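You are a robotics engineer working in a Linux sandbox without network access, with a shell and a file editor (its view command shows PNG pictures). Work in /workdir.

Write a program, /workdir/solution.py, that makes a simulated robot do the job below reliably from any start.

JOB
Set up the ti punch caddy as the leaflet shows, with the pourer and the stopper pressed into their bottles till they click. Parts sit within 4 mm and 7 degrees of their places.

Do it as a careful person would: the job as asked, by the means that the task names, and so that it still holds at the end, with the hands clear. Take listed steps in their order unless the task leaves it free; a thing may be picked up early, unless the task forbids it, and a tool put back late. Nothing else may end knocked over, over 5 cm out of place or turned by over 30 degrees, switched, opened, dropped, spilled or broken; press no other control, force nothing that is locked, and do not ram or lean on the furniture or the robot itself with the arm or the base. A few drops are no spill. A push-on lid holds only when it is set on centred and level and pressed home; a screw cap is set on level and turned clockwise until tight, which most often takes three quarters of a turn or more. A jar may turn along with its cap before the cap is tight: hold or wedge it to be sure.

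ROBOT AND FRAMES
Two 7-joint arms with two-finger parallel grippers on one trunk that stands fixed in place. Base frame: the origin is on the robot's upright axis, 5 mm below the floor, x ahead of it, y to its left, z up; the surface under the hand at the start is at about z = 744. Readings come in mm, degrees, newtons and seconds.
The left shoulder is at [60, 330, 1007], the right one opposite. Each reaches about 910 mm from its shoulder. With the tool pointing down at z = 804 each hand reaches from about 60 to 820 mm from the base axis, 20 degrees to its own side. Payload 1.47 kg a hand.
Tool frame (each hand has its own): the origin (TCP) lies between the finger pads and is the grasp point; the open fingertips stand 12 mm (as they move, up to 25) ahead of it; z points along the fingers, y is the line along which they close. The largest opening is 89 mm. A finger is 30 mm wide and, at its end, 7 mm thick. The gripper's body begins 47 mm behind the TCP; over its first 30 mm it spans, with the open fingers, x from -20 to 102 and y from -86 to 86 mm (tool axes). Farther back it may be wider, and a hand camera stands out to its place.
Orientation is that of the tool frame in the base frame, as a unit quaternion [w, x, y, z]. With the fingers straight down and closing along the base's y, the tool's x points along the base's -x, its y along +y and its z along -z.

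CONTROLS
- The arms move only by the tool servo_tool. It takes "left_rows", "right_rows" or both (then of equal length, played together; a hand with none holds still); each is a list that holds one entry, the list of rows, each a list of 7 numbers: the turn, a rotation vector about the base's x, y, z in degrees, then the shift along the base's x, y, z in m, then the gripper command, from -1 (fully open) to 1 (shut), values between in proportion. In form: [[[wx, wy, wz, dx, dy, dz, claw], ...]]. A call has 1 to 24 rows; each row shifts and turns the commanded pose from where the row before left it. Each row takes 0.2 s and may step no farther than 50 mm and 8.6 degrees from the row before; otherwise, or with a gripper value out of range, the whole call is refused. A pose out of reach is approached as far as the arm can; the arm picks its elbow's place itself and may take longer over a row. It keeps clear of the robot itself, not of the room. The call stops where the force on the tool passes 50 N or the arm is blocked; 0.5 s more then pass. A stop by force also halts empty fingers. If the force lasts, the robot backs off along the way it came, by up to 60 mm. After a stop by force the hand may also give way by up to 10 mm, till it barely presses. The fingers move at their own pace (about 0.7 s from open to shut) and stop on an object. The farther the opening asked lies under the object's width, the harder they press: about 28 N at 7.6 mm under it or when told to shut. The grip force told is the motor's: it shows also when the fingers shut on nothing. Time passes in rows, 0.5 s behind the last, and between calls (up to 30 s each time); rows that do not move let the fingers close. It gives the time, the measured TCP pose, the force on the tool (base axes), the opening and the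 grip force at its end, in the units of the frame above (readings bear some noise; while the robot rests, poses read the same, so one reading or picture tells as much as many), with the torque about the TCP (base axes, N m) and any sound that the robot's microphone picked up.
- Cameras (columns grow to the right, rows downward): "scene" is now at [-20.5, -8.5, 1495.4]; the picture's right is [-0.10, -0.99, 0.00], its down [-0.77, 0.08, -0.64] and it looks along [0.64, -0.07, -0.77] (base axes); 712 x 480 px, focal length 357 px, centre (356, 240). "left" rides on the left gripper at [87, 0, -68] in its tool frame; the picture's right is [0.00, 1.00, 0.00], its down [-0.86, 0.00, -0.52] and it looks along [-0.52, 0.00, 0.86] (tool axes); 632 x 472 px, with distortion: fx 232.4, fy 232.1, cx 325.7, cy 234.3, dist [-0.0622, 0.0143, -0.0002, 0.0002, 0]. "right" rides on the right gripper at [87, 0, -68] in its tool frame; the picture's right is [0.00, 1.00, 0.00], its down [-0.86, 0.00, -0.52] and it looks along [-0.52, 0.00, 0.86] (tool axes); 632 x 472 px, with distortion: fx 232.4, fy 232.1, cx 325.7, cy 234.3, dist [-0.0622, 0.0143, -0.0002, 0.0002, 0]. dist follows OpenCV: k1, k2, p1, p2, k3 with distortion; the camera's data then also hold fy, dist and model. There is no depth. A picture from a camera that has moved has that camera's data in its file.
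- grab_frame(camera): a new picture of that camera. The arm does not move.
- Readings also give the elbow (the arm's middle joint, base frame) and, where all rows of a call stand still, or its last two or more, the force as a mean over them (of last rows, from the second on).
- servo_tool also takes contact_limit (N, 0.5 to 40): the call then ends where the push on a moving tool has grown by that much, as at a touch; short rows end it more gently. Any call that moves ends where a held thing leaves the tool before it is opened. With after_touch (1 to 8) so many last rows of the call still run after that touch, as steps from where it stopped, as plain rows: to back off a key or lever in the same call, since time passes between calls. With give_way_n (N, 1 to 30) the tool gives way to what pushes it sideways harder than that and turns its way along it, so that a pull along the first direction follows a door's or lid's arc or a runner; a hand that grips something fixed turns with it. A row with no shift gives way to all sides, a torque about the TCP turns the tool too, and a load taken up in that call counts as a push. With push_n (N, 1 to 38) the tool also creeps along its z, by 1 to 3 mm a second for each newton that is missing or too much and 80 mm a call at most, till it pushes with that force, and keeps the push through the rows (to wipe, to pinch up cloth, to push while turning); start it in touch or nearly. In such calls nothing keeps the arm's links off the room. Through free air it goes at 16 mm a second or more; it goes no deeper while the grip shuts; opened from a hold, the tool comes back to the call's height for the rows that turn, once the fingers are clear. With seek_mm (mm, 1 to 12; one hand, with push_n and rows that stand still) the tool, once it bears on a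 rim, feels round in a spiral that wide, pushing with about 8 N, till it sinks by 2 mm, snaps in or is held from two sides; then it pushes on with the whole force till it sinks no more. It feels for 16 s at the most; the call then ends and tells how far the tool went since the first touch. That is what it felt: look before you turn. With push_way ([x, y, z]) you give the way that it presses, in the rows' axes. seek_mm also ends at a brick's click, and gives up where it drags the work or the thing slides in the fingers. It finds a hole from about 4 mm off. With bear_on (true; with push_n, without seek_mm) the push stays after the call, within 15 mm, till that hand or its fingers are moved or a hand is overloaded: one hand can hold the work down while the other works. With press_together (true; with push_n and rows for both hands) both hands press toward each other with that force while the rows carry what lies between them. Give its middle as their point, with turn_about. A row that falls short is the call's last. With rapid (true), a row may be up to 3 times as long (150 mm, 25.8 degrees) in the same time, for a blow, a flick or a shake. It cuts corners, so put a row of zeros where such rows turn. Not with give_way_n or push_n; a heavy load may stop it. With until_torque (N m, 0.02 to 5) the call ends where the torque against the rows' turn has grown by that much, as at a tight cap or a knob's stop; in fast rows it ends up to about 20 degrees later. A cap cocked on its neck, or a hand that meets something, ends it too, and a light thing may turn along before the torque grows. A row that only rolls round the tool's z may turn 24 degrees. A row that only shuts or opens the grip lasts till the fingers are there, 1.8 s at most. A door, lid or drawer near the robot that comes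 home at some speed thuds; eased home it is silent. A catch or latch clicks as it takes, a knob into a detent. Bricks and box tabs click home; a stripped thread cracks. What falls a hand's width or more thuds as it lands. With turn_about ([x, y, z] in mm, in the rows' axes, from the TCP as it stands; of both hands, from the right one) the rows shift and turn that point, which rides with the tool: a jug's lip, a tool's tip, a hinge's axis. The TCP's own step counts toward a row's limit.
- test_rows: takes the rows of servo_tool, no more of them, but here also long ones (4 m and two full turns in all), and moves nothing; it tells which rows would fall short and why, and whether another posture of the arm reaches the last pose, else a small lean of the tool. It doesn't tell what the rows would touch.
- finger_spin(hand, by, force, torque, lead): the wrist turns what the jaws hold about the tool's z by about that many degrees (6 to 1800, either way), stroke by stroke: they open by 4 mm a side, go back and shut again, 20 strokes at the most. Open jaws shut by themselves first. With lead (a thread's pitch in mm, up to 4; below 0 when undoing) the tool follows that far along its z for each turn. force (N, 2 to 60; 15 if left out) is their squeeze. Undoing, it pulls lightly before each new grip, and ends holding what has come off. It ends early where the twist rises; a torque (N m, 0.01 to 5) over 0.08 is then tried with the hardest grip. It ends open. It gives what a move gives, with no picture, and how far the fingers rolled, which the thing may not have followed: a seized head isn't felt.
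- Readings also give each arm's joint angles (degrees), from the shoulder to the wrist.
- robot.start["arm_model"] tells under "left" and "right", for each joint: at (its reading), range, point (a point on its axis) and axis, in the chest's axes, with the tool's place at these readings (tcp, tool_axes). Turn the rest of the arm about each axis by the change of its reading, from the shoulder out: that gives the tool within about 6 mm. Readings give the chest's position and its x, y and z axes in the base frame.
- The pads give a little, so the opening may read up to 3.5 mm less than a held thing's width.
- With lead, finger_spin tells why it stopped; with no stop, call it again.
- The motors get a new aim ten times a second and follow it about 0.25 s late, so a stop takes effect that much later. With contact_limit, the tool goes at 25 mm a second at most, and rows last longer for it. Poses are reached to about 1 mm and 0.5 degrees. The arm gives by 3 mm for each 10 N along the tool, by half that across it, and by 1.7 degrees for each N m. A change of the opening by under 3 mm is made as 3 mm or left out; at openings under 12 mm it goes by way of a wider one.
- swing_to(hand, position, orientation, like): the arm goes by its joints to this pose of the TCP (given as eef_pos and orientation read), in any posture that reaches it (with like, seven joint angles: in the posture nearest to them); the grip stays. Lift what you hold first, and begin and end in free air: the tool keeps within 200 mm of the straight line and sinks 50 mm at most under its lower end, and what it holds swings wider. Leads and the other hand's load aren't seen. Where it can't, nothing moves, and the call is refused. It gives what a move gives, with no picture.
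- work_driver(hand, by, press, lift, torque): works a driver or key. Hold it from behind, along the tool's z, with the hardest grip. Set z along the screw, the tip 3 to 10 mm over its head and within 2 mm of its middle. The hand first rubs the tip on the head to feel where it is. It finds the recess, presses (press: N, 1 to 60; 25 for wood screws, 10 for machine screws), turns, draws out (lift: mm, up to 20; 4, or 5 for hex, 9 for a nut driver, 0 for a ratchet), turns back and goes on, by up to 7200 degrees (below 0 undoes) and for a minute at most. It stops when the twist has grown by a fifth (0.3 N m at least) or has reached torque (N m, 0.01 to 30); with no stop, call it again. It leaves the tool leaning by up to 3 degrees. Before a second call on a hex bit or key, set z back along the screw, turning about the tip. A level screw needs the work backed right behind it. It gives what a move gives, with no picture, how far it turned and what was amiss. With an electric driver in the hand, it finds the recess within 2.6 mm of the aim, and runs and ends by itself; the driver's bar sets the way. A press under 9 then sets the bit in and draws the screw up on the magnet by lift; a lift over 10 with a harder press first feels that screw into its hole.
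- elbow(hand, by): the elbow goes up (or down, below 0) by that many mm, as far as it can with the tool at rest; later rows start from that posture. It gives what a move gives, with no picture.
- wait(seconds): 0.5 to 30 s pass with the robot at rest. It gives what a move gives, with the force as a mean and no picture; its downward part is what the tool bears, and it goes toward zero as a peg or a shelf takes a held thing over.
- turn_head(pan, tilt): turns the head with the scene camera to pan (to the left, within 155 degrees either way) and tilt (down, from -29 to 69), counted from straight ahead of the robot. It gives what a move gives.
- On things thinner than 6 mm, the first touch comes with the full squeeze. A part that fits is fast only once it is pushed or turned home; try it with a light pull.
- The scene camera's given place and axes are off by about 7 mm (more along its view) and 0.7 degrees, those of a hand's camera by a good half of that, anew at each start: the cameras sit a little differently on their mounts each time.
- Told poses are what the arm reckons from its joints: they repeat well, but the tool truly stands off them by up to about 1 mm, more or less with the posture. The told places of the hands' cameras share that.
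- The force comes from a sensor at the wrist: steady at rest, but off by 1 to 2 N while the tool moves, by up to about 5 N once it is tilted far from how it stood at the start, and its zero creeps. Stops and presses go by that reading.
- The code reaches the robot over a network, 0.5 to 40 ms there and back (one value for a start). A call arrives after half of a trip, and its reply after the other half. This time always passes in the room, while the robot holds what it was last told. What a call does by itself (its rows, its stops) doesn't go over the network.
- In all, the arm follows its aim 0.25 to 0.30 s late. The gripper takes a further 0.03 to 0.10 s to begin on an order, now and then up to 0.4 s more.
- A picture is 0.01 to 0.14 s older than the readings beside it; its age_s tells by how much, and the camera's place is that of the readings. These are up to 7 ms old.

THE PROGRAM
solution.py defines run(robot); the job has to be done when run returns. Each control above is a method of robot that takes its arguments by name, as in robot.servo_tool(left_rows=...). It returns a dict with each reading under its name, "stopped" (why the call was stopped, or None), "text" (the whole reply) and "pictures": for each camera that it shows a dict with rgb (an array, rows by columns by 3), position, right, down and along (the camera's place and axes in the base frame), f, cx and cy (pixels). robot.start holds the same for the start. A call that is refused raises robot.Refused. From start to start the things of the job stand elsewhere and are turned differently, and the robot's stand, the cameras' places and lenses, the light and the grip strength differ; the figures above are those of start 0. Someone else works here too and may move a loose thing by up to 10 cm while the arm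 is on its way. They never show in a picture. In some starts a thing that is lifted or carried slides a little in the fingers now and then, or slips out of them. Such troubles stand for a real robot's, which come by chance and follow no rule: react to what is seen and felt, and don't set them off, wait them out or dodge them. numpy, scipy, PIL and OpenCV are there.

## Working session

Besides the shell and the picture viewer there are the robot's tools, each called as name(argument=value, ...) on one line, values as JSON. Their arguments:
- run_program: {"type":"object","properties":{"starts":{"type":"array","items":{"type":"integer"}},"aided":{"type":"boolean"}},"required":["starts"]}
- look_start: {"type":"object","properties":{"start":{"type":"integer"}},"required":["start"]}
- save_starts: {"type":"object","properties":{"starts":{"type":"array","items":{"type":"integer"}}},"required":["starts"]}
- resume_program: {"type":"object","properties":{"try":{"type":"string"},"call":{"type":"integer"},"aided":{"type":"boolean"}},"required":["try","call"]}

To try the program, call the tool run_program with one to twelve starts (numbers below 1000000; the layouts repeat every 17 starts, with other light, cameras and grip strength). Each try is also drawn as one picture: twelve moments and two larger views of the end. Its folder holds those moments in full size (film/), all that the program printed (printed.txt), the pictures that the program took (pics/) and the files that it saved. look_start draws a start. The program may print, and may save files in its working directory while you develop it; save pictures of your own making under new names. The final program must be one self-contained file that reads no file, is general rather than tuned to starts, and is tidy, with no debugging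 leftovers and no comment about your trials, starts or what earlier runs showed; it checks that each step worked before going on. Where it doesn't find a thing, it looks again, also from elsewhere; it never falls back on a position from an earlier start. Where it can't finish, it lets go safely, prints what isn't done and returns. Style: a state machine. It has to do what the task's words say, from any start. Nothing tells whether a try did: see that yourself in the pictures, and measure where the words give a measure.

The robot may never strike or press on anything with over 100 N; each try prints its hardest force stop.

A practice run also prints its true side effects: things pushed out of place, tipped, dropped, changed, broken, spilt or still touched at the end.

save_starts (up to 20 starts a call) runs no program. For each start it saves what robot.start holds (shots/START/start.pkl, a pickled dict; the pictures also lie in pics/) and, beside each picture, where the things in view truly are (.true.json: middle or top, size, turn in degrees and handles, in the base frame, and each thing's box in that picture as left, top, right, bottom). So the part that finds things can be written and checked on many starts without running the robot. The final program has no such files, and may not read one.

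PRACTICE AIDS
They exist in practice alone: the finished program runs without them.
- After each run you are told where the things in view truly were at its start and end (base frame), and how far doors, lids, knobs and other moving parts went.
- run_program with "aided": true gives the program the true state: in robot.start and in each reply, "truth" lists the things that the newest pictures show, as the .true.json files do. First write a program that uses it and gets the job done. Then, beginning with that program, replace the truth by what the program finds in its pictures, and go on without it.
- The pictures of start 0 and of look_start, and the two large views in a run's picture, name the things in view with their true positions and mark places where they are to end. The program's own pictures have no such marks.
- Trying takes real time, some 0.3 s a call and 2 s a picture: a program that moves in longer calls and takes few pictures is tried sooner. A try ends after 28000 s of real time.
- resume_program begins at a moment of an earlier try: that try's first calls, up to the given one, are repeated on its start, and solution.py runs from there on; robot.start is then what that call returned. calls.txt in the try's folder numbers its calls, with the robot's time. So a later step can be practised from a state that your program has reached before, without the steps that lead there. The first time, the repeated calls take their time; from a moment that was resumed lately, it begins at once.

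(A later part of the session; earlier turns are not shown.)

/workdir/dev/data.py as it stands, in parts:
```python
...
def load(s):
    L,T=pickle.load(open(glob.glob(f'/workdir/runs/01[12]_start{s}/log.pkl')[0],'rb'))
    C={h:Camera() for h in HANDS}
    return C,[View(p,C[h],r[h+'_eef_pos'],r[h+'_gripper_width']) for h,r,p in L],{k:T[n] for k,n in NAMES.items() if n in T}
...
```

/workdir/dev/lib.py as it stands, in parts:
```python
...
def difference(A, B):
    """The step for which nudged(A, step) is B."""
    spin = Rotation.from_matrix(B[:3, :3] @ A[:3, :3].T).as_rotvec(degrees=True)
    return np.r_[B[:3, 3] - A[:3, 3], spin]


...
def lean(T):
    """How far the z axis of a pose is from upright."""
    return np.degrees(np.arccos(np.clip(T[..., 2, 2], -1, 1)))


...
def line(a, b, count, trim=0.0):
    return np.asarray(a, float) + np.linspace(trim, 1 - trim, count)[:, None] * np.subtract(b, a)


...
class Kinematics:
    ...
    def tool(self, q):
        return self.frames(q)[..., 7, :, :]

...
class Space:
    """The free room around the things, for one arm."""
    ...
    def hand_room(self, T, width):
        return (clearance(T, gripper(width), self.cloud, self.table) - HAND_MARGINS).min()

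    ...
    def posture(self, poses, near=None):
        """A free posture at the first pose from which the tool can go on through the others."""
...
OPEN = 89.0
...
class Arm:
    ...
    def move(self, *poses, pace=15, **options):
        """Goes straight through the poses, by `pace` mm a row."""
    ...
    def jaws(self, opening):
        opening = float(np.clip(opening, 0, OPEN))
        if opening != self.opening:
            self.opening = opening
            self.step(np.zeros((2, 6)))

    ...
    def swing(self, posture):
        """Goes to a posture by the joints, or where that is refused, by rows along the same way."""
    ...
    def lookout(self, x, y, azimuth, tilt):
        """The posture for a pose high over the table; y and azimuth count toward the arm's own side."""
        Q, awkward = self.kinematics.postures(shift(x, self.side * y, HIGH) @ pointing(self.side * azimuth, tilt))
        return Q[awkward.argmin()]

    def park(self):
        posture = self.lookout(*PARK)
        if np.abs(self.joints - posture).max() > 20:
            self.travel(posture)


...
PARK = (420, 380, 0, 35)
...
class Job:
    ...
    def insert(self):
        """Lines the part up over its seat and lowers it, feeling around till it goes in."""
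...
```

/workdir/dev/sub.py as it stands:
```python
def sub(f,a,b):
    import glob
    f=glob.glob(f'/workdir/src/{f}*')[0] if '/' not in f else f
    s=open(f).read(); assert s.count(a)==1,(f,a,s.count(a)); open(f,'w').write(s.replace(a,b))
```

```bash
cd /workdir && cat src/50_scene.py src/20_kin.py; cat dev/hook.py; cat L T build.sh dev/sub.py
```

```text
# ------------------------------------------------------------------- scene

AREA = ((250, 1200), (-750, 750))                       # where the table may lie
POSE_ERROR = (0.45, 0.45, 0.45, 0.05, 0.05, 0.05)       # of the tool, from one view to another
ON_TABLE = (8, 8, 0, 0, 0, 5)                           # how far a thing may be off its guessed pose
IN_SEAT = (1.2, 1.2, 0.7, 0.2, 0.2, 0)
LEANING = (0.7, 0.7, 0.7, 2, 2, 0)
FIRM = (0.25, 1, 0.25, 0.12, 0.12, 0.12)                # in the fingers, in the tool's axes
SLID = (3, 1, 3, 1, 6, 1)
UNMOVED = (0.7, 0.7, 0.3, 0, 0, 0.15)
HEXAGONS = np.vstack([np.zeros(3), ring(1, 0, 6), ring(2, 0, 12)])
UNSEEN = 0.3                                            # what a hidden point counts for


def grid(limits, pitch):
    axes = [np.arange(low, high + pitch / 2, pitch) for low, high in limits]
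    return np.stack(np.meshgrid(*axes, indexing="ij"), axis=-1).reshape(-1, len(axes)).astype(float)


def shown(colour, points, looks):
    """The share of the visible points, along the last axis, that show the colour."""
    total, count = 0.0, 0.0
    for view, cover in looks:
        uv = view.project(points)
        seen = view.sees(points, cover, uv)
        total, count = total + dot(sample(view.colour(colour), uv), seen), count + seen.sum(-1)
    lacking = np.maximum(0.3 * len(looks) * points.shape[-2] - count, 0)
    return (total + UNSEEN * lacking) / (count + lacking)


def likeness(probes, poses, looks):
    """How well the pictures show the probes' colours at each pose, from 0 to 1."""
    shares = [shown(colour, points @ poses[:, :3, :3].transpose(0, 2, 1) + poses[:, None, :3, 3], looks)
              for colour, points in probes]
    return np.exp(np.log(np.maximum(shares, 0.01)).mean(0))


class Scene:
    """What the hands' cameras have found out about the table and the things on it."""

    def __init__(self):
        self.cameras = {hand: Camera() for hand in HANDS}
        self.table = 740.0
        self.outline = None
        self.things = {}

    def others(self, *names):
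        return [thing for name, thing in self.things.items() if name not in names]

    def seat(self, name):
        seat = self.things[PARTS[name].base].pose @ PARTS[name].seat
        return spun(seat, heading(self.things["caddy"].pose[:, 0]) - heading(seat[:, 0]))

    def seated(self, name, pose=None):
        """Whether the part stands in its seat, however it is turned."""
        if name not in PARTS or not {name, PARTS[name].base} <= self.things.keys():
            return False
        pose = self.things[name].pose if pose is None else pose
        return np.linalg.norm(pose[:3, 3] - self.seat(name)[:3, 3]) < 16 and lean(pose) < 15

    def leans(self, name):
        return KINDS[name].tall and lean(self.things[name].pose) > GOOD_LEAN

    def misturn(self, name):
        """By how much a seated part is turned from how it should stand."""
        angle = heading(self.things[name].pose[:, 0]) - heading(self.things["caddy"].pose[:, 0])
        return wrap(angle, PARTS[name].period) if PARTS[name].period else 0.0

    def put(self, name, pose):
        """Notes a thing's pose; the parts seated in it go along."""
        change = pose @ inv(self.things[name].pose)
        for other, part in PARTS.items():
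            if part.base == name and other in self.things and self.seated(other):
                self.put(other, change @ self.things[other].pose)
        self.things[name].pose = pose

    def hover(self, name, pose):
        """The pose above this one at which the part is clear of what it stands in or lies against."""
        rise = PARTS[name].depth if self.seated(name, pose) else 35 * (lean(pose) > 45)
        return shift(z=HOVER + rise) @ pose

    def inset(self, spots):
        """How far inside the table's edge the spots lie."""
        inward = unit(np.roll(self.outline, -1, axis=0) - self.outline)[:, ::-1] * (-1, 1)
        return dot(spots[:, None] - self.outline, inward).min(1)

    def room(self, spots, name):
        """How far the spots lie from all things but the named one, as seen from above."""
        clouds = [apply(thing.pose, thing.kind.shape.cloud)[:, :2] for thing in self.others(name)]
        return cKDTree(np.vstack(clouds + [np.zeros((1, 2))])).query(spots)[0]

    def find_table(self, views):
        spots = grid(AREA, 10)
        points = np.c_[spots, np.full(len(spots), self.table)][:, None] + ring(4, 0, 3)
        bare = spots[shown("table", points, [(view, view.cover()) for view in views]) > 0.55]
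        self.outline = cv2.convexHull(bare.astype(np.float32))[:, 0] if len(bare) > 500 else None
        return self.outline is not None

    def find_mounts(self, views):
        """Places each camera on its hand by where the open fingers appear."""
        for camera in self.cameras.values():
            own = [view for view in views if view.camera is camera]
            view, told = own[0], inv(camera.told)
            edge = finger_edges(view.width).edges(camera.told[:3, 3])
            points, ahead = apply(told, edge[:, :3]), apply(told, edge[:, :3] + edge[:, 3:])
            normal = 1.5 * unit(view.pixels(ahead) - view.pixels(points))[:, ::-1] * (1, -1)
            shifts = grid(((-14, 14), (-12, 12), (-12, 16)), 1.2) * (1, 1, 1.6)
            uv = view.pixels(points - shifts[:, None])
            image = np.log(np.mean([v.image for v in own], axis=0) + 10)
            contrast = np.linalg.norm(sample(image, uv + normal) - sample(image, uv - normal), axis=-1)
            camera.mount = camera.told @ shift(*shifts[np.minimum(contrast, 1).mean(1).argmax()])

    def calibrate(self, views):
        """Measures the cameras' mounts and the table's height on the fingers and the caddy."""
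        caddy, cameras = self.things["caddy"], list(self.cameras.values())

        def mounts(x):
            return {c: nudged(c.mount, step) for c, step in zip(cameras, x.reshape(-1, 6))}

        def place(x):
            mount, pose = mounts(x), nudged(caddy.pose, x[12:18])
            return [inv(nudged(view.tool, error) @ mount[view.camera]) @ pose
                    for view, error in zip(views, x[18:].reshape(-1, 6))
                    ] + [inv(mount[view.camera]) for view in views]

        tracks = [(view, caddy.kind.shape, view.cover(self.others("caddy"))) for view in views]
        tracks += [(view, finger_edges(view.width), None) for view in views]
        sigma = (3, 3, 3, 0.3, 0.3, 0.3) * 2 + (9, 9, 9, 0, 0, 3) + POSE_ERROR * len(views)
        x, _, met = fit_edges(tracks, place, sigma, (9, 7, 5, 3, 2, 1.5))
        if met > 0.6:
            for camera, mount in mounts(x).items():
                camera.mount = mount
            caddy.pose = nudged(caddy.pose, x[12:18])
            self.table = caddy.pose[2, 3]
        return met > 0.6

    def orient(self, views):
        """Finds the table and the caddy, and measures the cameras on them."""
        self.find_mounts(views)
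        if not self.find_table(views):
            return False
        pose, score = self.search("caddy", views)
        self.things["caddy"] = Thing(KINDS["caddy"], pose)
        return score > 0.4 and self.calibrate(views)

    def search(self, name, views, near=None):
        """The pose on the table at which the thing shows best, and how well it shows there."""
        kind, best = KINDS[name], (None, 0.0)
        looks = [(view, view.cover(self.others(name))) for view in views]
        pitch, turning = kind.pitch
        spots = grid(AREA if near is None else [(c - 130, c + 130) for c in near[:2]], pitch)
        spots = spots[(self.inset(spots) > 20) & (self.room(spots, name) > 9)]
        spots = np.c_[spots, np.zeros(len(spots))]
        for rest in kind.rests:
            base = shift(z=self.table) @ kind.resting(rest)

            def poses(places):
                T = turn("z", places[:, 2]) @ base
                T[:, :2, 3] += places[:, :2]
                return T.astype(np.float32)

            def fittest(places, probes, count):
                score = likeness(probes, poses(places), looks)
                order = np.argsort(-score)[:count]
                return places[order[score[order] >= 0.4 * score.max()]], score.max()

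            places, _ = fittest(spots, kind.probes[:1], 100 * turning)
            tries = np.arange(0, 360, turning)[:, None] * UP
            for scale, count in zip((1, 0.6, 0.4, 0.2, 0.1, 0.05), (30, 30, 10, 3, 1, 1)):
                places, score = fittest((places[:, None] + tries).reshape(-1, 3), kind.probes, count)
                tries = grid([(-1, 1)] * 3, 1) * (pitch, pitch, turning) * scale
            if score > best[1]:
                best = poses(places)[0].astype(float), score
        return best

    def refine(self, name, pose, views, sigma=ON_TABLE, about=None, reaches=(6, 4, 3, 2, 1.5)):
        """Fits a thing's edges; returns its pose and the share of its edges that were met.

        sigma is its freedom in the frame `about`.
        """
        about = shift(*pose[:3, 3]) if about is None else about

        def moved(x):
            return about @ nudged(np.eye(4), x[:6]) @ inv(about) @ pose

        def place(x):
            return [inv(nudged(view.pose, error)) @ moved(x)
                    for view, error in zip(views, x[6:].reshape(-1, 6))]

        tracks = [(view, KINDS[name].look or KINDS[name].shape, cover) for view, cover in self.looks(name, views)]
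        x, _, met = fit_edges(tracks, place, np.r_[sigma, np.tile(POSE_ERROR, len(views)) * (len(views) > 1)], reaches)
        return moved(x), met

    def looks(self, name, views):
        return [(view, view.cover(self.others(name))) for view in views]

    def evidence(self, name, pose, views):
        return likeness(KINDS[name].probes, pose[None], self.looks(name, views))[0]

    def find(self, name, views, near=None, least=0.3):
        """Searches the table for a thing and notes where it is."""
        pose, score = self.search(name, views, near)
        if score < least:
            return False
        pose, met = self.refine(name, pose, views)
        if met < 0.45 or score * met < 0.26:
            return False
        self.things.setdefault(name, Thing(KINDS[name], pose))
        self.put(name, pose)
        self.read_label(name, views)
        return True

    def track(self, name, views, sigma, turns=HEXAGONS[:1], least=0.5):
        """Measures a thing anew close to where it was, trying it turned in each of these ways."""
        guesses = [nudged(self.things[name].pose, np.r_[0, 0, 0, vector]) for vector in turns]
        pose, met = max((self.refine(name, guess, views, sigma) for guess in guesses), key=lambda fit: fit[1])
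        if met > least:
            self.put(name, pose)
        return met > least

    def track_seated(self, name, views):
        """Measures where a part stands in its seat, and whether a tall one leans."""
        return (self.track(name, views, IN_SEAT, least=0.7)
                or KINDS[name].tall and self.track(name, views, LEANING, 2.7 * HEXAGONS, least=0.6)
                or self.track(name, views, IN_SEAT))

    def track_held(self, name, view):
        """Measures how a part lies in the fingers; false if it does not show there."""
        pose, pads = self.things[name].pose, view.tool @ shift(z=15)
        best, merit = self.refine(name, pose, [view], FIRM, pads)
        for x, z, angle in itertools.product((0, -6, 6), (0, -6, 6), (0, -14, 14)):
            doubt = 0.2 + 0.01 * np.count_nonzero((x, z, angle))
            if merit < (0.55 if x or z or angle else 0.78):
                guess = pads @ shift(x, 0, z) @ turn("y", angle) @ inv(pads) @ pose
                fitted, met = self.refine(name, guess, [view], SLID, pads)
                if met - doubt > merit:
                    best, merit = fitted, met - doubt
        if merit > 0.35:
            self.things[name].pose = best
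        return merit > 0.35

    def measure(self, name, views):
        """Measures how a part stands and is turned in its seat; false if the views leave that open."""
        period, there = PARTS[name].period, self.track_seated(name, views)
        if KINDS[name].label or not period:
            return there and self.read_label(name, views)
        return any(self.track(name, views, (*IN_SEAT[:5], 10), np.outer(angles, UP))
                   for angles in ((0, -10, 10, -22, 22), range(36, period - 30, 18)))

    def locate(self, name, views):
        """Measures a part that rests in its seat or on the table, or finds it nearby."""
        pose = self.things[name].pose
        if self.seated(name):
            return self.track_seated(name, views)
        fitted, met = self.refine(name, pose, views, (3, 3, 0.3, 0, 0, 5 * (lean(pose) > 45)))
        if met > 0.75 or (met > 0.5 and self.evidence(name, fitted, views) > 0.3):
            self.put(name, fitted)
            return True
        return self.find(name, views, apply(pose, KINDS[name].shape.cloud).mean(0), least=0.6)

    def account_for(self, name, views):
        """Finds a thing where it was last, or else anywhere on the table, or else in its seat."""
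        if name not in self.things:
            return self.find(name, views)
        if self.seated(name):
            return self.track_seated(name, views) or self.find(name, views, least=0.5)
        self.settle(name)
        return self.locate(name, views) or self.find(name, views)

    def settle(self, name):
        """Lets a released part sink into its seat or onto the table."""
        thing = self.things[name]
        if self.seated(name):
            seat = self.seat(name)
            thing.pose = spun(seat, heading(thing.pose[:, 0]) - heading(seat[:, 0]))
        else:
            rest = thing.kind.resting(max(thing.kind.rests, key=lambda r: dot(r[2, :3], thing.pose[2, :3])))
            T = thing.pose @ inv(rest)
            thing.pose = shift(*T[:2, 3], self.table) @ turn("z", heading(T[:, 0])) @ rest

    def watch(self, view, held=None):
        """Follows loose things that the view shows to have been moved."""
        for name, thing in self.things.items():
            if name == held or self.seated(name):
                continue
            points = apply(thing.pose, thing.kind.shape.cloud)
            if view.sees(points, view.cover(self.others(name))).mean() > 0.7:
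                score = self.evidence(name, thing.pose, [view])
                if score < 0.35 and self.refine(name, thing.pose, [view])[1] < 0.6:
                    self.find(name, [view], points.mean(0), least=0.6)

    def read_label(self, name, views):
        """Turns a standing bottle so that its label is where it shows; true if that is sure."""
        thing, score = self.things[name], np.zeros(360)
        if not thing.kind.label or lean(thing.pose) > 15:
            return True
        radius, weights = thing.kind.label
        for view, cover in self.looks(name, views):
            pose, _ = self.refine(name, thing.pose, [view], IN_SEAT, reaches=(3, 2, 1.5))
            toward = unit(apply(inv(pose), view.pose[:3, 3]) - ring(radius, 50, 360)) * (1, 1, 0)
            facing = np.clip(2 * dot(unit(toward), ring(1, 0, 360)) - 0.9, 0, 1) * np.linalg.norm(toward, axis=1)
            points = apply(pose, np.stack([ring(radius, z, 360) for z in weights]))
            tones = sample(np.dstack(view.tones), view.project(points))
            signal = np.einsum("zat,zt->a", tones, list(weights.values())) - LABEL_LEVEL
            vote = np.clip(signal, -1, 1) * facing * view.sees(points, cover).all(0)
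            score += sum(np.roll(vote, 90 + k) for k in range(-LABEL_ARC, LABEL_ARC + 1))
        best = np.argmax(score - 0.02 * np.abs(wrap(np.arange(360))))
        thing.pose = thing.pose @ turn("z", best)
        return score[best] - score[np.abs(wrap(np.arange(360) - best)) > 9].max() > 2.5


# -------------------------------------------------------------- kinematics

class Kinematics:
    """One arm. With all joints at zero it points straight up from its shoulder."""

    LINKS = np.array([[0, 0, 0], [0, 0, 0], [0, 0, 293], [52.5, 0, 0],
                      [-77.5, 0, 342.5], [0, 0, 0], [-76, 0, 97]])
    TOOL = shift(z=149.8) @ turn("z", 180)

    def __init__(self, model, chest):
        self.shoulder = np.add(chest, model["point"][0])
        self.signs = np.where(np.arange(7) % 2, 1.0, np.sign(model["axis"][0][2]))
        self.low, self.high = np.array(model["range"], float).T

    def frames(self, q):
        """Poses of the seven links and the tool, for postures q of shape (..., 7)."""
        q = np.asarray(q, float) * self.signs
        T, out = shift(*self.shoulder), []
        for k, link in enumerate(self.LINKS):
            T = T @ shift(*link) @ turn("zy"[k % 2], q[..., k])
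            out.append(T)
        return np.stack(out + [T @ self.TOOL], axis=-3)

    def tool(self, q):
        return self.frames(q)[..., 7, :, :]

    def slack(self, q):
        """Degrees left to the nearest joint stop."""
        return np.minimum(q - self.low, self.high - q).min(-1)

    def postures(self, T):
        """The elbow-up postures that put the tool at T, and how awkward each is."""
        upper, fore = self.LINKS[2] + self.LINKS[3], self.LINKS[4]
        a, b = np.linalg.norm(upper), np.linalg.norm(fore)
        rake_a, rake_b = np.arctan2(upper[0], upper[2]), np.arctan2(-fore[0], fore[2])
        q7 = np.tile(np.arange(-168.0, 169.0, 1.5), 2)
        side = np.repeat([1.0, -1.0], len(q7) // 2)
        F6 = T @ inv(self.TOOL) @ turn("z", -q7) @ shift(*-self.LINKS[6])
        span = F6[:, :3, 3] - self.shoulder
        d = np.linalg.norm(span, axis=1)
        with np.errstate(invalid="ignore", divide="ignore"):
            q4 = np.arccos((d * d - a * a - b * b) / (2 * a * b)) + rake_a + rake_b
            cone = np.arccos((d * d + b * b - a * a) / (2 * d * b)) + rake_b
            u, v = dot(span, F6[:, :3, 2]) / d, -dot(span, F6[:, :3, 0]) / d
            q6 = np.arctan2(v, u) + side * np.arccos(np.cos(cone) / np.hypot(u, v))
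        ok = np.isfinite(q4 + q6)
        q4, q6, q7, span = np.degrees(q4[ok]), wrap(np.degrees(q6[ok])), q7[ok], span[ok]
        F5 = (F6[ok] @ turn("y", -q6))[:, :3, :3]
        forearm = F5[:, :, 2]
        hinge = unit(np.cross(span, forearm))
        q5 = np.arctan2(dot(hinge, F5[:, :, 0]), dot(hinge, F5[:, :, 1]))
        F4 = np.stack([np.cross(hinge, forearm), hinge, forearm], axis=2)
        F3 = F4 @ turn("y", -q4)[:, :3, :3]
        s = np.where(F3[:, 2, 0] <= 0, 1.0, -1.0)
        q1 = np.arctan2(s * F3[:, 1, 2], s * F3[:, 0, 2])
        q2 = s * np.arccos(np.clip(F3[:, 2, 2], -1, 1))
        q3 = np.arctan2(s * F3[:, 2, 1], -s * F3[:, 2, 0])
        q = np.c_[np.degrees([q1, q2, q3]).T, q4, np.degrees(q5), q6, q7] * self.signs
        swivel = np.degrees(np.arccos(np.clip(dot(hinge, unit(np.cross(UP, span))), -1, 1)))
        slack = self.slack(q)
        awkward = ((swivel / 45) ** 2 + (q[:, 4] / 130) ** 2 + (q7 / 150) ** 2
                   + (np.maximum(25 - slack, 0) / 12) ** 2 + (np.maximum(50 - q4, 0) / 15) ** 2)
        ok = (slack > 6) & (swivel < 75) & (q4 < 158) & (q6 < 135)
        return q[ok], awkward[ok]

    def settle(self, q, T):
        """The posture nearest to q that puts the tool at T, or None."""
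        q = np.array(q, float)
        scale = np.array([1, 1, 1, 4, 4, 4.0])
        for _ in range(30):
            F = self.frames(q)
            error = difference(F[7], T) * scale
            if np.abs(error).max() < 0.1:
                return q if self.slack(q) > 3 else None
            axes = np.array([F[k, :3, 2 - k % 2] for k in range(7)]) * self.signs[:, None]
            J = (np.c_[np.radians(np.cross(axes, F[7, :3, 3] - F[:7, :3, 3])), axes] * scale).T
            step = J.T @ np.linalg.solve(J @ J.T + 0.003 * np.eye(6), error)
            q += step * min(1.0, 12 / np.abs(step).max())
        return None


# ---- dev hooks
import pickle as _pk, time as _tm, traceback as _tb
np.set_printoptions(precision=1,suppress=True,linewidth=200)
_NAMES={'rum':'small rum bottle','syrup':'small syrup bottle','pourer':'rum pourer','stopper':'syrup stopper','lime':'serving lime','glass':'small punch glass','stick':'forked swizzle stick','caddy':'punch caddy','block':'drying block','leaflet':'leaflet'}
_CEN={'caddy':19,'block':15,'leaflet':132,'rum':85,'syrup':62.5,'lime':12,'glass':35,'stick':97,'stopper':-.5,'pourer':(-1.1,0,21.7)}
_LOG=[];_VIEWS=[];_FITS=[];_ST={'n':0,'t':0,'truth':{}}
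_print=print
def _log(*a): _LOG.append(f"[{_ST['n']} {_ST['t']:.0f}s] "+' '.join(str(x) for x in a))
def print(*a): _log('PRINT',*a); _print(*a)
class _R:
    def __init__(s,r): s.r=r; s.start=r.start; s.Refused=r.Refused
    def __getattr__(s,k):
        def f(**a):
            _ST['n']+=1
            try: o=getattr(s.r,k)(**a)
            except s.Refused as e: _log('REFUSED',e,np.array(a.get('like')),np.array(a.get('position'))); raise
            _ST['t']=o.get('time',_ST['t'])
            if k=='grab_frame':
                _ST['truth']={t['name']:t for t in o.get('truth') or []}; _ST['pic']=o['pictures'][a['camera']]; return o
            if k=='wait' and 'heard' not in o: return o
            h=a.get('hand') or ('left' if 'left_rows' in a else 'right')
            d=np.sum(a[h+'_rows'][0],0)[3:6]*1000 if k=='servo_tool' else np.abs(np.subtract(a['like'],o[h+'_joint angles'])).max().round() if k=='swing_to' else ''
            _log('   ',k[:5],h[0],d,{x:y for x,y in a.items() if x in('contact_limit','seek_mm')} or '','p',o[h+'_eef_pos'],'f',o[h+'_ft_force'],'w',o[h+'_gripper_width'],o['stopped'] or '',*(f'{x}={o[x]}' for x in o if x=='heard' or 'went' in x))
            return o
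        return f
def _wrap(c,n,post=None,pre=None):
    g=getattr(c,n)
    def f(s,*a,**k):
        if pre: pre(s,*a,**k)
        o=g(s,*a,**k)
        if post: post(s,o,*a,**k)
        return o
    setattr(c,n,f)
def _look(s,v):
    v.index=len(_VIEWS); v.truth=_ST['truth']; p=dict(_ST['pic']); p['rgb']=None
    _VIEWS.append((s.hand,p,s.reading('eef_pos'),s.width,v.truth,_ST['n']))
_wrap(Arm,'look',_look)
def _err(n,P,T):
    t=T.get(_NAMES[n]); c=_CEN[n]
    if not t: return ''
    return f"TRUE-err {apply(P,np.array(c) if np.ndim(c) else c*UP)-t['centre']} yaw {wrap(heading(P[:,0])-t['yaw']):.0f} tilt {lean(P):.0f}/{t['tilt']}"
def _ref(s,o,name,pose,views,*a,**k):
    _log('  fit',len(_FITS),name,[v.index for v in views][-3:],'d',difference(pose,o[0]),f'met {o[1]:.2f} ev {s.evidence(name,o[0],views):.2f}',_err(name,o[0],views[-1].truth))
    _FITS.append((name,pose,[v.index for v in views],a,k,o,{n:t.pose for n,t in s.things.items()}))
_wrap(Scene,'refine',_ref)
_wrap(Scene,'search',lambda s,o,n,*a,**k:_log('  search',n,None if o[0] is None else o[0][:3,3],round(o[1],2)))
_wrap(Scene,'read_label',lambda s,o,n,v:KINDS[n].label and _log('  label',n,o,f'misturn {s.misturn(n):.1f}',_err(n,s.things[n].pose,v[-1].truth)))
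def _desc(T): return f'{heading(T[:3,2]+1e-3*T[:3,0]):.0f}/{(180-lean(T))*np.sign(T[2,0]+1e-3):.0f}'
for _s in State:
    if _s is not State.DONE: _wrap(Job,_s.name.lower(),pre=lambda s,_s=_s:_log(_s.name,s.name))
_wrap(Job,'plan',lambda s,o:s.transfer and _log('  plan',s.transfer.name,s.transfer.arm.hand,f'cost {s.transfer.cost:.1f} w {s.transfer.width}',_desc(s.thing.pose@s.transfer.grasp),'>',_desc(s.transfer.target@s.transfer.grasp),s.thing.pose[:3,3],s.transfer.target[:3,3]))
def run(robot):
    job=Job(_R(robot)); t0=_tm.process_time()
    try: job.run()
    except Exception: print(_tb.format_exc())
    print(f"time {_ST['t']:.0f} calls {_ST['n']} pics {len(_VIEWS)} cpu {_tm.process_time()-t0:.0f}")
    open('log.txt','w').write('\n'.join(_LOG)+'\n')
    _pk.dump((_VIEWS,_FITS,{h:c.mount for h,c in job.scene.cameras.items()},job.scene.table,job.scene.outline,{n:t.pose for n,t in job.scene.things.items()},[a.reply for a in job.arms]),open('log.pkl','wb'))
#!/bin/bash
# L start from-regex [lines]
f=$(ls -d runs/*_start$1 | tail -1)/log.txt
sed -n "/$2/,\$p" $f | sed -e 's/stopped in row [0-9]* ([a-z]* hand): the force on the tool changed by as much as was asked.*got/TOUCH/' -e 's/; the commanded pose is now the measured one//' -e 's/stopped in row [0-9]* ([a-z]* hand)://' -e "s/{'contact_limit': \(.*\)}/c\1/" -e 's/  */ /g' -e 's/,//g' -e 's/TRUE-err/E/' | head -${3:-60}
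#!/bin/bash
# T start regex [before] [after] [max]
./L $1 . 99999 | grep -m${5:-1} -B${3:-10} -A${4:-2} -E "$2" | cut -c1-${W:-150}
#!/bin/bash
cd /workdir
cat src/*.py | python3 -c "import sys; print(sys.stdin.read().rstrip())" > dev/lib.py
if [ -n "$1" ]; then (cat dev/lib.py; echo; echo; cat "$@") > solution.py; fi
def sub(f,a,b):
    import glob
    f=glob.glob(f'/workdir/src/{f}*')[0] if '/' not in f else f
    s=open(f).read(); assert s.count(a)==1,(f,a,s.count(a)); open(f,'w').write(s.replace(a,b))
```

```bash
cd /workdir && cat src/40_view.py; sed -n '/^def fingertip/,$p' src/30_shapes.py; cat dev/h1.py
```

```text
# ------------------------------------------------------------------- views

FAR = 1000.0

# Ranges of redness, blueness and lightness, as logarithms and against the table's own colour.
COLOURS = {
    "table": ((-0.7, 0.17), (-0.22, 0.3), (-1.3, 0.7)),
    "walnut": ((0.5, 1.1), (-0.55, 0.0), (-0.75, 0.1)),
    "hollow": ((0.4, 1.3), (-1.0, 0.1), (-4.0, -0.65)),
    "pale": ((0.3, 0.62), (-0.45, -0.13), (-0.25, 0.9)),
    "cork": ((0.33, 1.0), (-0.8, -0.13), (-1.0, 0.9)),
    "paper": ((0.25, 0.62), (-0.16, 0.14), (-0.35, 0.9)),
    "amber": ((0.42, 0.8), (-1.5, -0.45), (-0.1, 0.7)),
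    "ruby": ((0.7, 1.2), (-0.7, 0.1), (-0.85, -0.2)),
    "foil": ((0.15, 0.65), (-1.3, -0.55), (-1.0, -0.3)),
    "black": ((0.05, 0.65), (-0.3, 0.25), (-4.0, -0.5)),
    "steel": ((0.15, 0.55), (-0.14, 0.4), (-0.75, 0.9)),
    "lime": ((-0.5, 0.24), (-3.0, -0.45), (-0.9, 0.7)),
    "red": ((1.15, 4.0), (-1.2, 0.5), (-3.0, 0.0)),
}


def sample(image, uv):
    """The image's values at pixel positions of shape (..., 2); zero outside the image."""
    flat = np.clip(uv, -9, 9999).reshape(-1, 2).astype(np.float32)
    grid = np.resize(flat, (len(flat) // 512 + 1, 512, 2))
    values = cv2.remap(image, grid, None, cv2.INTER_LINEAR)
    return values.reshape(-1, *image.shape[2:])[:len(flat)].reshape(uv.shape[:-1] + image.shape[2:])


class Camera:
    """Where a hand's camera sits on the tool: as it is told, and as it is measured."""

    def __init__(self):
        self.told = shift(87.5, 0.3, -68.7) @ turn("y", -31.13) @ turn("z", 90)
        self.mount = self.told


class View:
    """One picture of a hand's camera, with the state of that hand."""

    def __init__(self, picture, camera, position, width):
        self.camera, self.width = camera, width
        axes = Rotation.from_matrix(np.c_[picture["right"], picture["down"], picture["along"]])
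        self.tool = shift(*position)
        self.tool[:3, :3] = axes.as_matrix() @ camera.told[:3, :3].T
        self.focal = np.array([picture["f"], picture.get("fy", picture["f"])])
        self.centre = np.array([picture["cx"], picture["cy"]])
        self.distortion = picture.get("dist", np.zeros(5))
        self.image = cv2.GaussianBlur(picture["rgb"].astype(np.float32), (0, 0), 0.6)
        self.maps = {}

    @cached_property
    def tones(self):
        """Redness, blueness and lightness of each pixel against the table, the teal expanse."""
        red, green, blue = cv2.split(np.log(self.image + 4))
        tones = np.array([red - green, blue - green, green])
        teal = (tones[0] < -0.11) & (np.abs(tones[1] + 0.15) < 0.18) & (green > 3.7)
        if teal.sum() < 500:
            return tones - np.float32([-0.22, -0.14, 4.75])[:, None, None]
        return tones - np.median(tones[:, teal], axis=1)[:, None, None]

    def colour(self, name):
        """How much each pixel is of that colour, from 0 to 1."""
        if name not in self.maps:
            if name.startswith("not "):
                found = 1 - self.colour(name[4:])
            elif name == "rim":
                dull = self.tones[2] + self.tones[1] - self.tones[0]
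                ridge = cv2.morphologyEx(dull, cv2.MORPH_BLACKHAT, np.ones((7, 7)))
                found = np.clip(4 * ridge - 0.2, 0, 1)
            else:
                inside = [np.minimum(tone - low, high - tone)
                          for tone, (low, high) in zip(self.tones, COLOURS[name])]
                found = np.clip(np.min(inside, axis=0) / 0.12 + 0.5, 0, 1)
            self.maps[name] = cv2.GaussianBlur(found, (0, 0), 0.7)
        return self.maps[name]

    @property
    def pose(self):
        return self.tool @ self.camera.mount

    def pixels(self, points):
        """Where points, given in the camera's frame, appear."""
        k1, k2, p1, p2, _ = self.distortion
        depth = np.maximum(points[..., 2], 1)
        x, y = points[..., 0] / depth, points[..., 1] / depth
        r2 = np.minimum(x * x + y * y, 5)
        gain = 1 + (k1 + k2 * r2) * r2 + 2 * (p1 * y + p2 * x)
        return np.stack([x * gain + p2 * r2, y * gain + p1 * r2], axis=-1) * self.focal + self.centre

    def project(self, points):
        return self.pixels(apply(inv(self.pose), points))

    def cover(self, things=()):
        """For each pixel, how far below the camera the view is sure to be free of these things."""
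        height = self.pose[2, 3]
        hulls = [(height - hull[:, 2].max(), hull) for thing in things
                 for hull in (apply(thing.pose, piece.hull) for piece in thing.kind.shape.pieces)]
        hulls += [(-FAR, apply(self.tool, corners(solid))) for solid in gripper(self.width)[:9]]
        free = np.zeros(self.image.shape[:2], np.float32)
        free[3:-3, 3:-3] = 2 * FAR
        for drop, hull in sorted(hulls, key=lambda entry: -entry[0]):
            local = apply(inv(self.pose), hull)
            if local[:, 2].min() > 5:
                outline = cv2.convexHull(self.pixels(local).round().astype(np.int32))
                cv2.fillConvexPoly(free, outline, FAR + drop)
        return cv2.erode(free, np.ones((5, 5)))

    def sees(self, points, cover, uv=None):
        uv = self.project(points) if uv is None else uv
        return sample(cover, uv) > FAR + self.pose[2, 3] - points[..., 2]

    def cross_edge(self, uv, normal, reach):
        """The offset and strength of the likeliest edge along each normal."""
        steps = np.arange(-reach - 1, reach + 1.01, 0.5)
        across = uv[:, None] + normal[:, None] * steps[:, None]
        sideways = normal[:, None, ::-1] * (-1, 1)
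        profile = sum(sample(self.image, across + k * sideways) for k in (-1, 0, 1)) / 3
        slope = np.linalg.norm(profile[:, 2:] - profile[:, :-2], axis=2)
        before, here, after = slope[:, :-2], slope[:, 1:-1], slope[:, 2:]
        peaks = here * (here >= before) * (here >= after)
        best = np.arange(len(uv)), np.argmax(peaks * np.exp(-(steps[2:-2] / reach) ** 2), axis=1)
        bend = np.minimum(before - 2 * here + after, -1e-6)
        return steps[2:-2][best[1]] + 0.25 * np.clip((before - after) / bend, -1, 1)[best], peaks[best]


def fit_edges(tracks, place, sigma, reaches):
    """Finds the x, about zero within sigma, that lays the shapes' edges on the pictures' edges.

    tracks lists (view, shape, cover), and place(x) each shape's pose in its camera's frame.
    Returns x, its uncertainty, and the share of the visible edges that were met.
    """
    sigma = np.maximum(sigma, 1e-4)
    x = np.zeros(len(sigma))
    for reach in reaches:
        points, normals, found, weights = [], [], [], []
        for (view, shape, cover), T in zip(tracks, place(x)):
            edge = shape.edges(inv(T)[:3, 3])
            if cover is not None:
                edge = edge[view.sees(apply(view.pose @ T, edge[:, :3]), cover)]
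            uv = view.pixels(apply(T, edge[:, :3]))
            normal = unit(view.pixels(apply(T, edge[:, :3] + 0.1 * edge[:, 3:])) - uv)[:, ::-1] * (1, -1)
            offset, strength = view.cross_edge(uv, normal, reach)
            points.append(edge[:, :3])
            normals.append(normal)
            found.append(uv + normal * offset[:, None])
            weights.append(np.clip((strength - 3) / 15, 0, 1))
        normals, found, weights = np.vstack(normals), np.vstack(found), np.hstack(weights)

        def misses(x):
            uv = [track[0].pixels(apply(T, p)) for track, T, p in zip(tracks, place(x), points)]
            return dot(np.vstack(uv) - found, normals)

        miss = misses(x)
        J = np.stack([(misses(x + 1e-3 * e) - miss) / 1e-3 for e in np.eye(len(x))], axis=1)
        step = np.zeros(len(x))
        for _ in range(8):
            w = 4 * weights / (1 + ((miss + J @ step) / (reach / 3)) ** 2) ** 2
            H = J.T @ (J * w[:, None]) + np.diag(sigma ** -2)
            step = -np.linalg.solve(H, J.T @ (w * miss) + x / sigma ** 2)
        x = x + step
    met = (np.abs(miss + J @ step) < 0.9) & (weights > 0.1)
    return x, np.sqrt(np.diag(inv(H))), met.sum() / max(len(met), 12)


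def fingertip(width):
    """How far the fingertips stand ahead of the TCP at that opening."""
    return np.interp(width, (15, 25, 40, 50, 60, 70, 80, 89),
                     (24.5, 24.4, 23.6, 22.4, 20.7, 18.3, 15.2, 11.7))


@lru_cache(64)
def gripper(width):
    """The hand's solids in the tool frame; the first four are the fingers."""
    tip, y = fingertip(width), width / 2
    steps = ((15.5, y, y + 7, 0, 15), (15.5, y, y + 14, 15, 48), (18, y + 3, y + 24, 42, 62),
             (16, 14, 54 + 0.36 * width, 60, 95))
    solids = [box((-x, x), (s * inner, s * outer), (tip - back, tip - front))
              for x, inner, outer, front, back in steps for s in (-1, 1)]
    return np.array(solids + [
        box((-24, 27), (-54, 54), (-80, -47)), box((-38, 38), (-54, 54), (-175, -80)),
        box((-55, -30), (-18, 18), (-118, -80)), box((68, 108), (-22, 22), (-104, -61)),
        box((35, 90), (-20, 20), (-128, -92))])


def finger_edges(width):
    """The edges of the hand that its own camera sees."""
    tip, edges = fingertip(width), [straight_edge((27.1, -20, -47), (27.1, 20, -47), 14)]
    for s in (-1, 1):
        y = s * (width / 2 + 0.1)
        outer = s * (width / 2 + 7.05)
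        edges += [straight_edge((-9, y, tip), (9, y, tip), 10),
                  straight_edge((-14.9, y, tip - 9), (-14.9, y, tip - 37), 14),
                  straight_edge((15.7, y + 3 * s, tip - 1.3), (15.7, y + 6 * s, tip - 1.3), 4),
                  straight_edge((15.7, outer, tip - 3), (15.7, outer, tip - 15), 8)]
    return Shape([], edges)


from r import *
np.set_printoptions(precision=1,suppress=True)
CEN={'caddy':19,'block':15,'leaflet':132,'rum':85,'syrup':62.5,'lime':12,'glass':35,'stick':97,'stopper':-.5,'pourer':(-1.1,0,21.7)}
def err(n,P,v):
    t=v.truth.get(NAMES[n]); c=CEN[n]
    return np.full(5,np.nan) if not t else np.r_[apply(P,np.array(c) if np.ndim(c) else c*UP)-t['centre'],lean(P),t['tilt']]
def job(d):
    R=Run(d.split('/')[-1]); out=[]
    for k,f in enumerate(R.F):
        if f[3] and len(f[3])>1 and f[3][0][0]<.3 and f[3][0][1]>0:
            if k and R.F[k-1][2]==f[2] and R.F[k-1][0]==f[0]: continue
            S=R.scene(k); v=R.view(f[2][0]); e0=err(f[0],f[1],v); ok=S.track_held(f[0],v); e1=err(f[0],S.things[f[0]].pose,v)
            out.append((d.split('/')[-1],k,f[0],v.index,e0,e1,ok,f[5][1]))
    return out
if __name__=='__main__':
    from multiprocessing import Pool
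    A=sum(Pool(2).map(job,sorted(sum((glob.glob(f'/workdir/runs/{a}*') for a in sys.argv[1:]),[])),1),[])
    for d,k,n,vi,e0,e1,ok,m in A:
        if not ok or max(np.abs(e0[:3]).max(),np.abs(e1[:3]).max())>2.8 or abs(e1[3]-e1[4])>2.5 or abs(e0[3]-e0[4])>3: print(d,k,n,f'v{vi}',e0,e1,ok,round(m,2))
    for n in PARTS:
        E=np.array([np.r_[a[4][:3],a[5][:3]] for a in A if a[2]==n]); print(n,len(E),np.nanmedian(np.abs(E),0) if len(E) else '')
```

```bash
cd /workdir && cat > /tmp/e1.py <<'EOF'
import sys; sys.path.insert(0,'dev')
from sub import sub
sub('70','''        return self.width > self.opening + 2
''','''        return self.opening == 0 and self.width > 3
''')
sub('70','''    def step(self, steps, **options):
        """Plays steps of shift and turn; false if something stopped them."""
        rows = [[*map(float, s[3:]), *(float(d) / 1000 for d in s[:3]), 1 - 2 * self.opening / OPEN]
                for s in steps]
        for k in range(0, len(rows), 24):
            self.reply = self.robot.servo_tool(**{f"{self.hand}_rows": [rows[k:k + 24]]}, **options)
''','''    def rows(self, steps):
        claw = 1 - 2 * self.opening / OPEN
        rows = [[*map(float, s[3:]), *(float(d) / 1000 for d in s[:3]), claw] for s in steps]
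        return {f"{self.hand}_rows": [rows]}

    def reaches(self, poses):
        steps = [difference(a, b) for a, b in zip((self.aim, *poses), poses)]
        return "every row is in reach" in self.robot.test_rows(**self.rows(steps))["text"]

    def step(self, steps, **options):
        """Plays steps of shift and turn; false if something stopped them."""
        for k in range(0, len(steps), 24):
            self.reply = self.robot.servo_tool(**self.rows(steps[k:k + 24]), **options)
''')
sub('70','''        """Goes to a posture by the joints, or where that is refused, by rows along the same way."""
        T = self.kinematics.tool(posture)
        quaternion = np.roll(Rotation.from_matrix(T[:3, :3]).as_quat(), 1)
        try:
            self.reply = self.robot.swing_to(hand=self.hand, position=T[:3, 3].tolist(),
                                             orientation=quaternion.tolist(), like=posture.tolist())
            self.aim = self.pose
        except self.robot.Refused:
            self.move(*self.kinematics.tool(line(self.joints, posture, 6)[1:]), pace=25)
        if self.reply["stopped"] or np.abs(difference(self.pose, T)).max() > 6:
''','''        """Goes to a posture by the joints; false where that is refused."""
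        T = self.kinematics.tool(posture)
        quaternion = np.roll(Rotation.from_matrix(T[:3, :3]).as_quat(), 1)
        try:
            self.reply = self.robot.swing_to(hand=self.hand, position=T[:3, 3].tolist(),
                                             orientation=quaternion.tolist(), like=posture.tolist())
        except self.robot.Refused:
            return False
        self.aim = self.pose
        return True

    def assume(self, posture):
        """Goes to a posture; by rows where the wrist is to bend up, as a swing may flip it there."""
        count = 2 + int(np.abs(posture - self.joints).max() / 10)
        way = self.kinematics.tool(line(self.joints, posture, min(count, 24))[1:])
        if (posture[5] < 5 and self.reaches(way)) or not self.swing(posture):
            self.move(*way, pace=25)
        if self.reply["stopped"] or np.abs(difference(self.pose, way[-1])).max() > 6:
''')
sub('70','''        """Swings to a posture by a free route, with that opening or with the named part in the hand."""
        if opening is not None:
            self.jaws(opening)
        space = Space(self.scene, self, [held])
''','''        """Goes to a posture by a free route, with that opening or with the named part in the hand."""
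        space = Space(self.scene, self, [held])
        if opening is not None:
            if min(space.hand_room(self.pose, w) for w in np.linspace(self.width, opening, 4)[1:].round()) < 0:
                self.park()
            self.jaws(opening)
''')
sub('70','''                self.swing(stop)
''','''                self.assume(stop)
''')
sub('70','''                if np.abs(self.joints - stop).max() > 20:
                    break''','''                if np.abs(self.joints - stop).max() > 50:
                    break''')
sub('80','''            arm.swing(arm.lookout(*PARK))''','''            arm.assume(arm.lookout(*PARK))''')
sub('60','''        most_lean = lean(ends @ load[1]).max() + 10 if load else 180
''','''        most_lean = lean(ends @ load[1]).max() + 10 if load else 180
        if rooms[1] < -1:
            return None
''')
sub('60','''        if screens[arm].query(line(middle, eye, 20))[0].min() > 18 and space.hand_room(T, arm.width) > 14:
''','''        if (screens[arm].query(line(middle, eye, 20))[0].min() > 18
                and min(space.hand_room(T, width) for width in (0, arm.width)) > 14):
''')
EOF
python3 /tmp/e1.py; for s in 4 8 9 13 5; do echo "== $s"; ./L $s "^\[[0-9 s]*\] INSERT stick" 400 | grep -E "\] [A-Z]+ |fit.*stick" | cut -c1-170 | awk '/fit/{l=$0; next} {if(l)print l; l=""; print}' | head -24; done
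```

```text
== 4
[396 489s] INSERT stick
[398 490s] fit 187 stick [79] d [-4.1 0.3 1. 0.1 1. -1.1] met 0.74 ev 0.09 E [-4.2 -0.6 0.6] yaw -0 tilt 1/0
[400 495s] RELEASE stick
[403 498s] INSPECT stick
[410 505s] fit 213 stick [80 81] d [-0.7 -0.6 -0.7 0.5 -0.2 2.8] met 0.51 ev 0.14 E [-1.5 -1.1 -2. ] yaw 25 tilt 2/2
[410 505s] PLAN stick
[410 505s] REACH stick
[414 510s] fit 214 stick [82] d [-0.4 -0.4 0.4 -0.1 0. 0. ] met 0.78 ev 0.20 E [-1.6 -1.3 -0.7] yaw 0 tilt 2/2
[414 510s] GRASP stick
[417 515s] ADJUST stick
[418 516s] RELEASE stick
[421 520s] INSPECT stick
[427 525s] fit 239 stick [83 84] d [ -0. -0.6 1.3 -0.2 -0.1 -11. ] met 0.55 ev 0.18 E [-1. -1.7 0.4] yaw 11 tilt 2/2
[427 525s] PLAN stick
[427 525s] REACH stick
[434 536s] fit 240 stick [85] d [0.1 1.5 0.9 0.1 0.3 0. ] met 0.87 ev 0.21 E [-0.5 0.3 0.1] yaw -0 tilt 2/2
[434 536s] GRASP stick
[437 540s] ADJUST stick
[438 541s] RELEASE stick
[441 545s] INSPECT stick
[448 550s] fit 246 stick [86 87] d [-0.4 -0.2 -0. -0.1 0. -4.4] met 0.60 ev 0.28 E [-0.8 -0.1 -0.9] yaw 17 tilt 0/1
[448 550s] CHOOSE stick
[448 550s] SURVEY None
[475 580s] fit 255 stick [93 94 95] d [ 0.8 -0.7 -0.5 0.2 -0.1 -0. ] met 0.90 ev 0.29 E [ 0.2 -0.1 -0.4] yaw 0 tilt 1/1
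== 8
[369 490s] INSERT stick
[371 491s] fit 141 stick [76] d [-3.7 -2.3 0.3 -0.3 1. 2.1] met 0.80 ev 0.10 E [-4.4 -2.6 1. ] yaw -1 tilt 1/1
[447 568s] PRINT insert: the stick does not go in
[447 568s] RECOVER stick
[455 582s] SURVEY stick
[482 611s] fit 151 stick [82 83 84] d [ 0.5 -0. -0.3 -0. -0. 0.1] met 0.91 ev 0.94 E [1.7 0.1 1.3] yaw 4 tilt 87/87
[482 611s] CHOOSE stick
[482 611s] PLAN stick
[482 611s] REACH stick
[487 621s] fit 153 stick [85] d [-1.4 -0. -0.4 0. -0. -0. ] met 0.89 ev 0.96 E [0.3 0. 0.9] yaw 4 tilt 87/87
[487 621s] GRASP stick
[490 626s] LIFT stick
[493 629s] fit 155 stick [86] d [-0.1 0.5 -0.9 -1. -3.2 -0.1] met 0.84 ev 0.68 E [ 0.6 -0.1 0.9] yaw 5 tilt 86/87
[493 629s] CARRY stick
[495 632s] REFUSED it found no way there; nothing moved [ 30.6 23.9 -3.4 116.5 75.4 -57.1 -39.2] [ 647.9 294.7 1031.6]
[497 637s] INSERT stick
[499 638s] fit 157 stick [87] d [ 0. 0. -0.5 -0. 0. -0.3] met 0.77 ev 0.20 E [-0.9 -0.5 0.6] yaw 0 tilt 0/0
[501 643s] RELEASE stick
[504 646s] INSPECT stick
[511 652s] fit 183 stick [88 89] d [ 0.4 -0.2 -0.2 0.3 0.3 -3.9] met 0.66 ev 0.11 E [-1.6 -0. -1.4] yaw 18 tilt 1/2
[511 652s] CHOOSE stick
[511 652s] SURVEY None
[536 678s] fit 192 stick [95 96 97] d [ 1.2 0.1 -0.5 -0.1 -0.1 -0. ] met 0.89 ev 0.41 E [ 0.4 -0. -0.3] yaw -0 tilt 2/2
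[536 678s] CHOOSE None
== 9
[265 345s] INSERT stick
[267 346s] fit 89 stick [47] d [-0.3 1. 0.3 0.2 0.1 2.4] met 0.74 ev 0.28 E [-1.2 0.8 0.2] yaw -4 tilt 0/0
[269 351s] RELEASE stick
[272 354s] INSPECT stick
[278 359s] fit 115 stick [48 49] d [-0.9 0.4 0.1 0.3 -0.1 -7.2] met 0.66 ev 0.47 E [-0.8 0.2 0.1] yaw 11 tilt 3/3
[278 359s] PLAN stick
[278 359s] REACH stick
[282 365s] fit 116 stick [50] d [-0. -0.7 0.8 0. 0.1 -0. ] met 0.92 ev 0.28 E [-2.2 -0.2 0.8] yaw 0 tilt 3/3
[282 365s] GRASP stick
[285 369s] ADJUST stick
[286 371s] RELEASE stick
[289 374s] INSPECT stick
[296 380s] fit 141 stick [51 52] d [-0.1 -0.6 -0.8 -0. 0.4 -8.7] met 0.62 ev 0.30 E [-1.1 1.3 -2.3] yaw 13 tilt 2/2
[296 380s] PLAN stick
[296 380s] REACH stick
[302 386s] fit 142 stick [53] d [-0.5 -0.5 1. 0. 0. 0. ] met 0.91 ev 0.40 E [-1.6 0.7 0.6] yaw -1 tilt 2/2
[302 386s] GRASP stick
[305 391s] ADJUST stick
[306 392s] RELEASE stick
[309 395s] INSPECT stick
[318 403s] fit 167 stick [54 55] d [-0.4 -0. -1.4 -0.2 0.3 -9.7] met 0.62 ev 0.18 E [-1.8 1.5 -1.8] yaw 12 tilt 3/3
[318 403s] PLAN stick
[318 403s] REACH stick
[326 411s] fit 168 stick [56] d [-0.6 -0.3 0.8 0. -0. 0. ] met 0.91 ev 0.37 E [-2.2 1.2 0.7] yaw 0 tilt 3/3
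== 13
[284 385s] INSERT stick
[286 386s] fit 87 stick [50] d [ 0.1 0.3 -0.2 0.1 -0. 0. ] met 0.84 ev 0.24 E [-3.2 0.9 0.8] yaw -1 tilt 0/1
[337 444s] RELEASE stick
[340 447s] INSPECT stick
[347 453s] fit 114 stick [51 52] d [-0.5 0.2 0.2 -0.2 -0.3 -6.9] met 0.53 ev 0.17 E [-0.2 0.4 0.5] yaw 18 tilt 0/2
[347 453s] PLAN stick
[347 453s] REACH stick
[354 466s] fit 135 stick [53] d [-0.2 0.9 0.1 -0.1 -0. -0. ] met 0.54 ev 0.16 E [-0.4 1.4 0.7] yaw -0 tilt 0/2
[354 466s] GRASP stick
[357 472s] ADJUST stick
[358 473s] RELEASE stick
[361 477s] INSPECT stick
[369 484s] fit 160 stick [54 55] d [ 0. -0.2 -0.5 -0.5 0. -0.8] met 0.48 ev 0.16 E [-1.5 1.8 0.6] yaw 21 tilt 2/2
[369 484s] PLAN stick
[369 484s] REACH stick
[376 496s] fit 161 stick [56] d [-0.5 -0.9 0.4 -0.2 0.1 -0. ] met 0.86 ev 0.14 E [-1.3 1. 0.6] yaw 0 tilt 2/2
[376 496s] GRASP stick
[379 501s] ADJUST stick
[380 502s] RELEASE stick
[383 506s] INSPECT stick
[389 510s] fit 167 stick [57 58] d [-0.3 -0.4 -0.4 0.1 -0.2 -5.2] met 0.63 ev 0.16 E [-0.9 0.2 -1. ] yaw 15 tilt 0/1
[389 510s] CHOOSE stick
[389 510s] SURVEY None
[415 537s] fit 176 stick [64 65 66] d [ 0.2 -0.3 -0.2 0.1 0. 0. ] met 0.84 ev 0.39 E [ 0. 1.7 -0.6] yaw 1 tilt 0/1
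== 5
```

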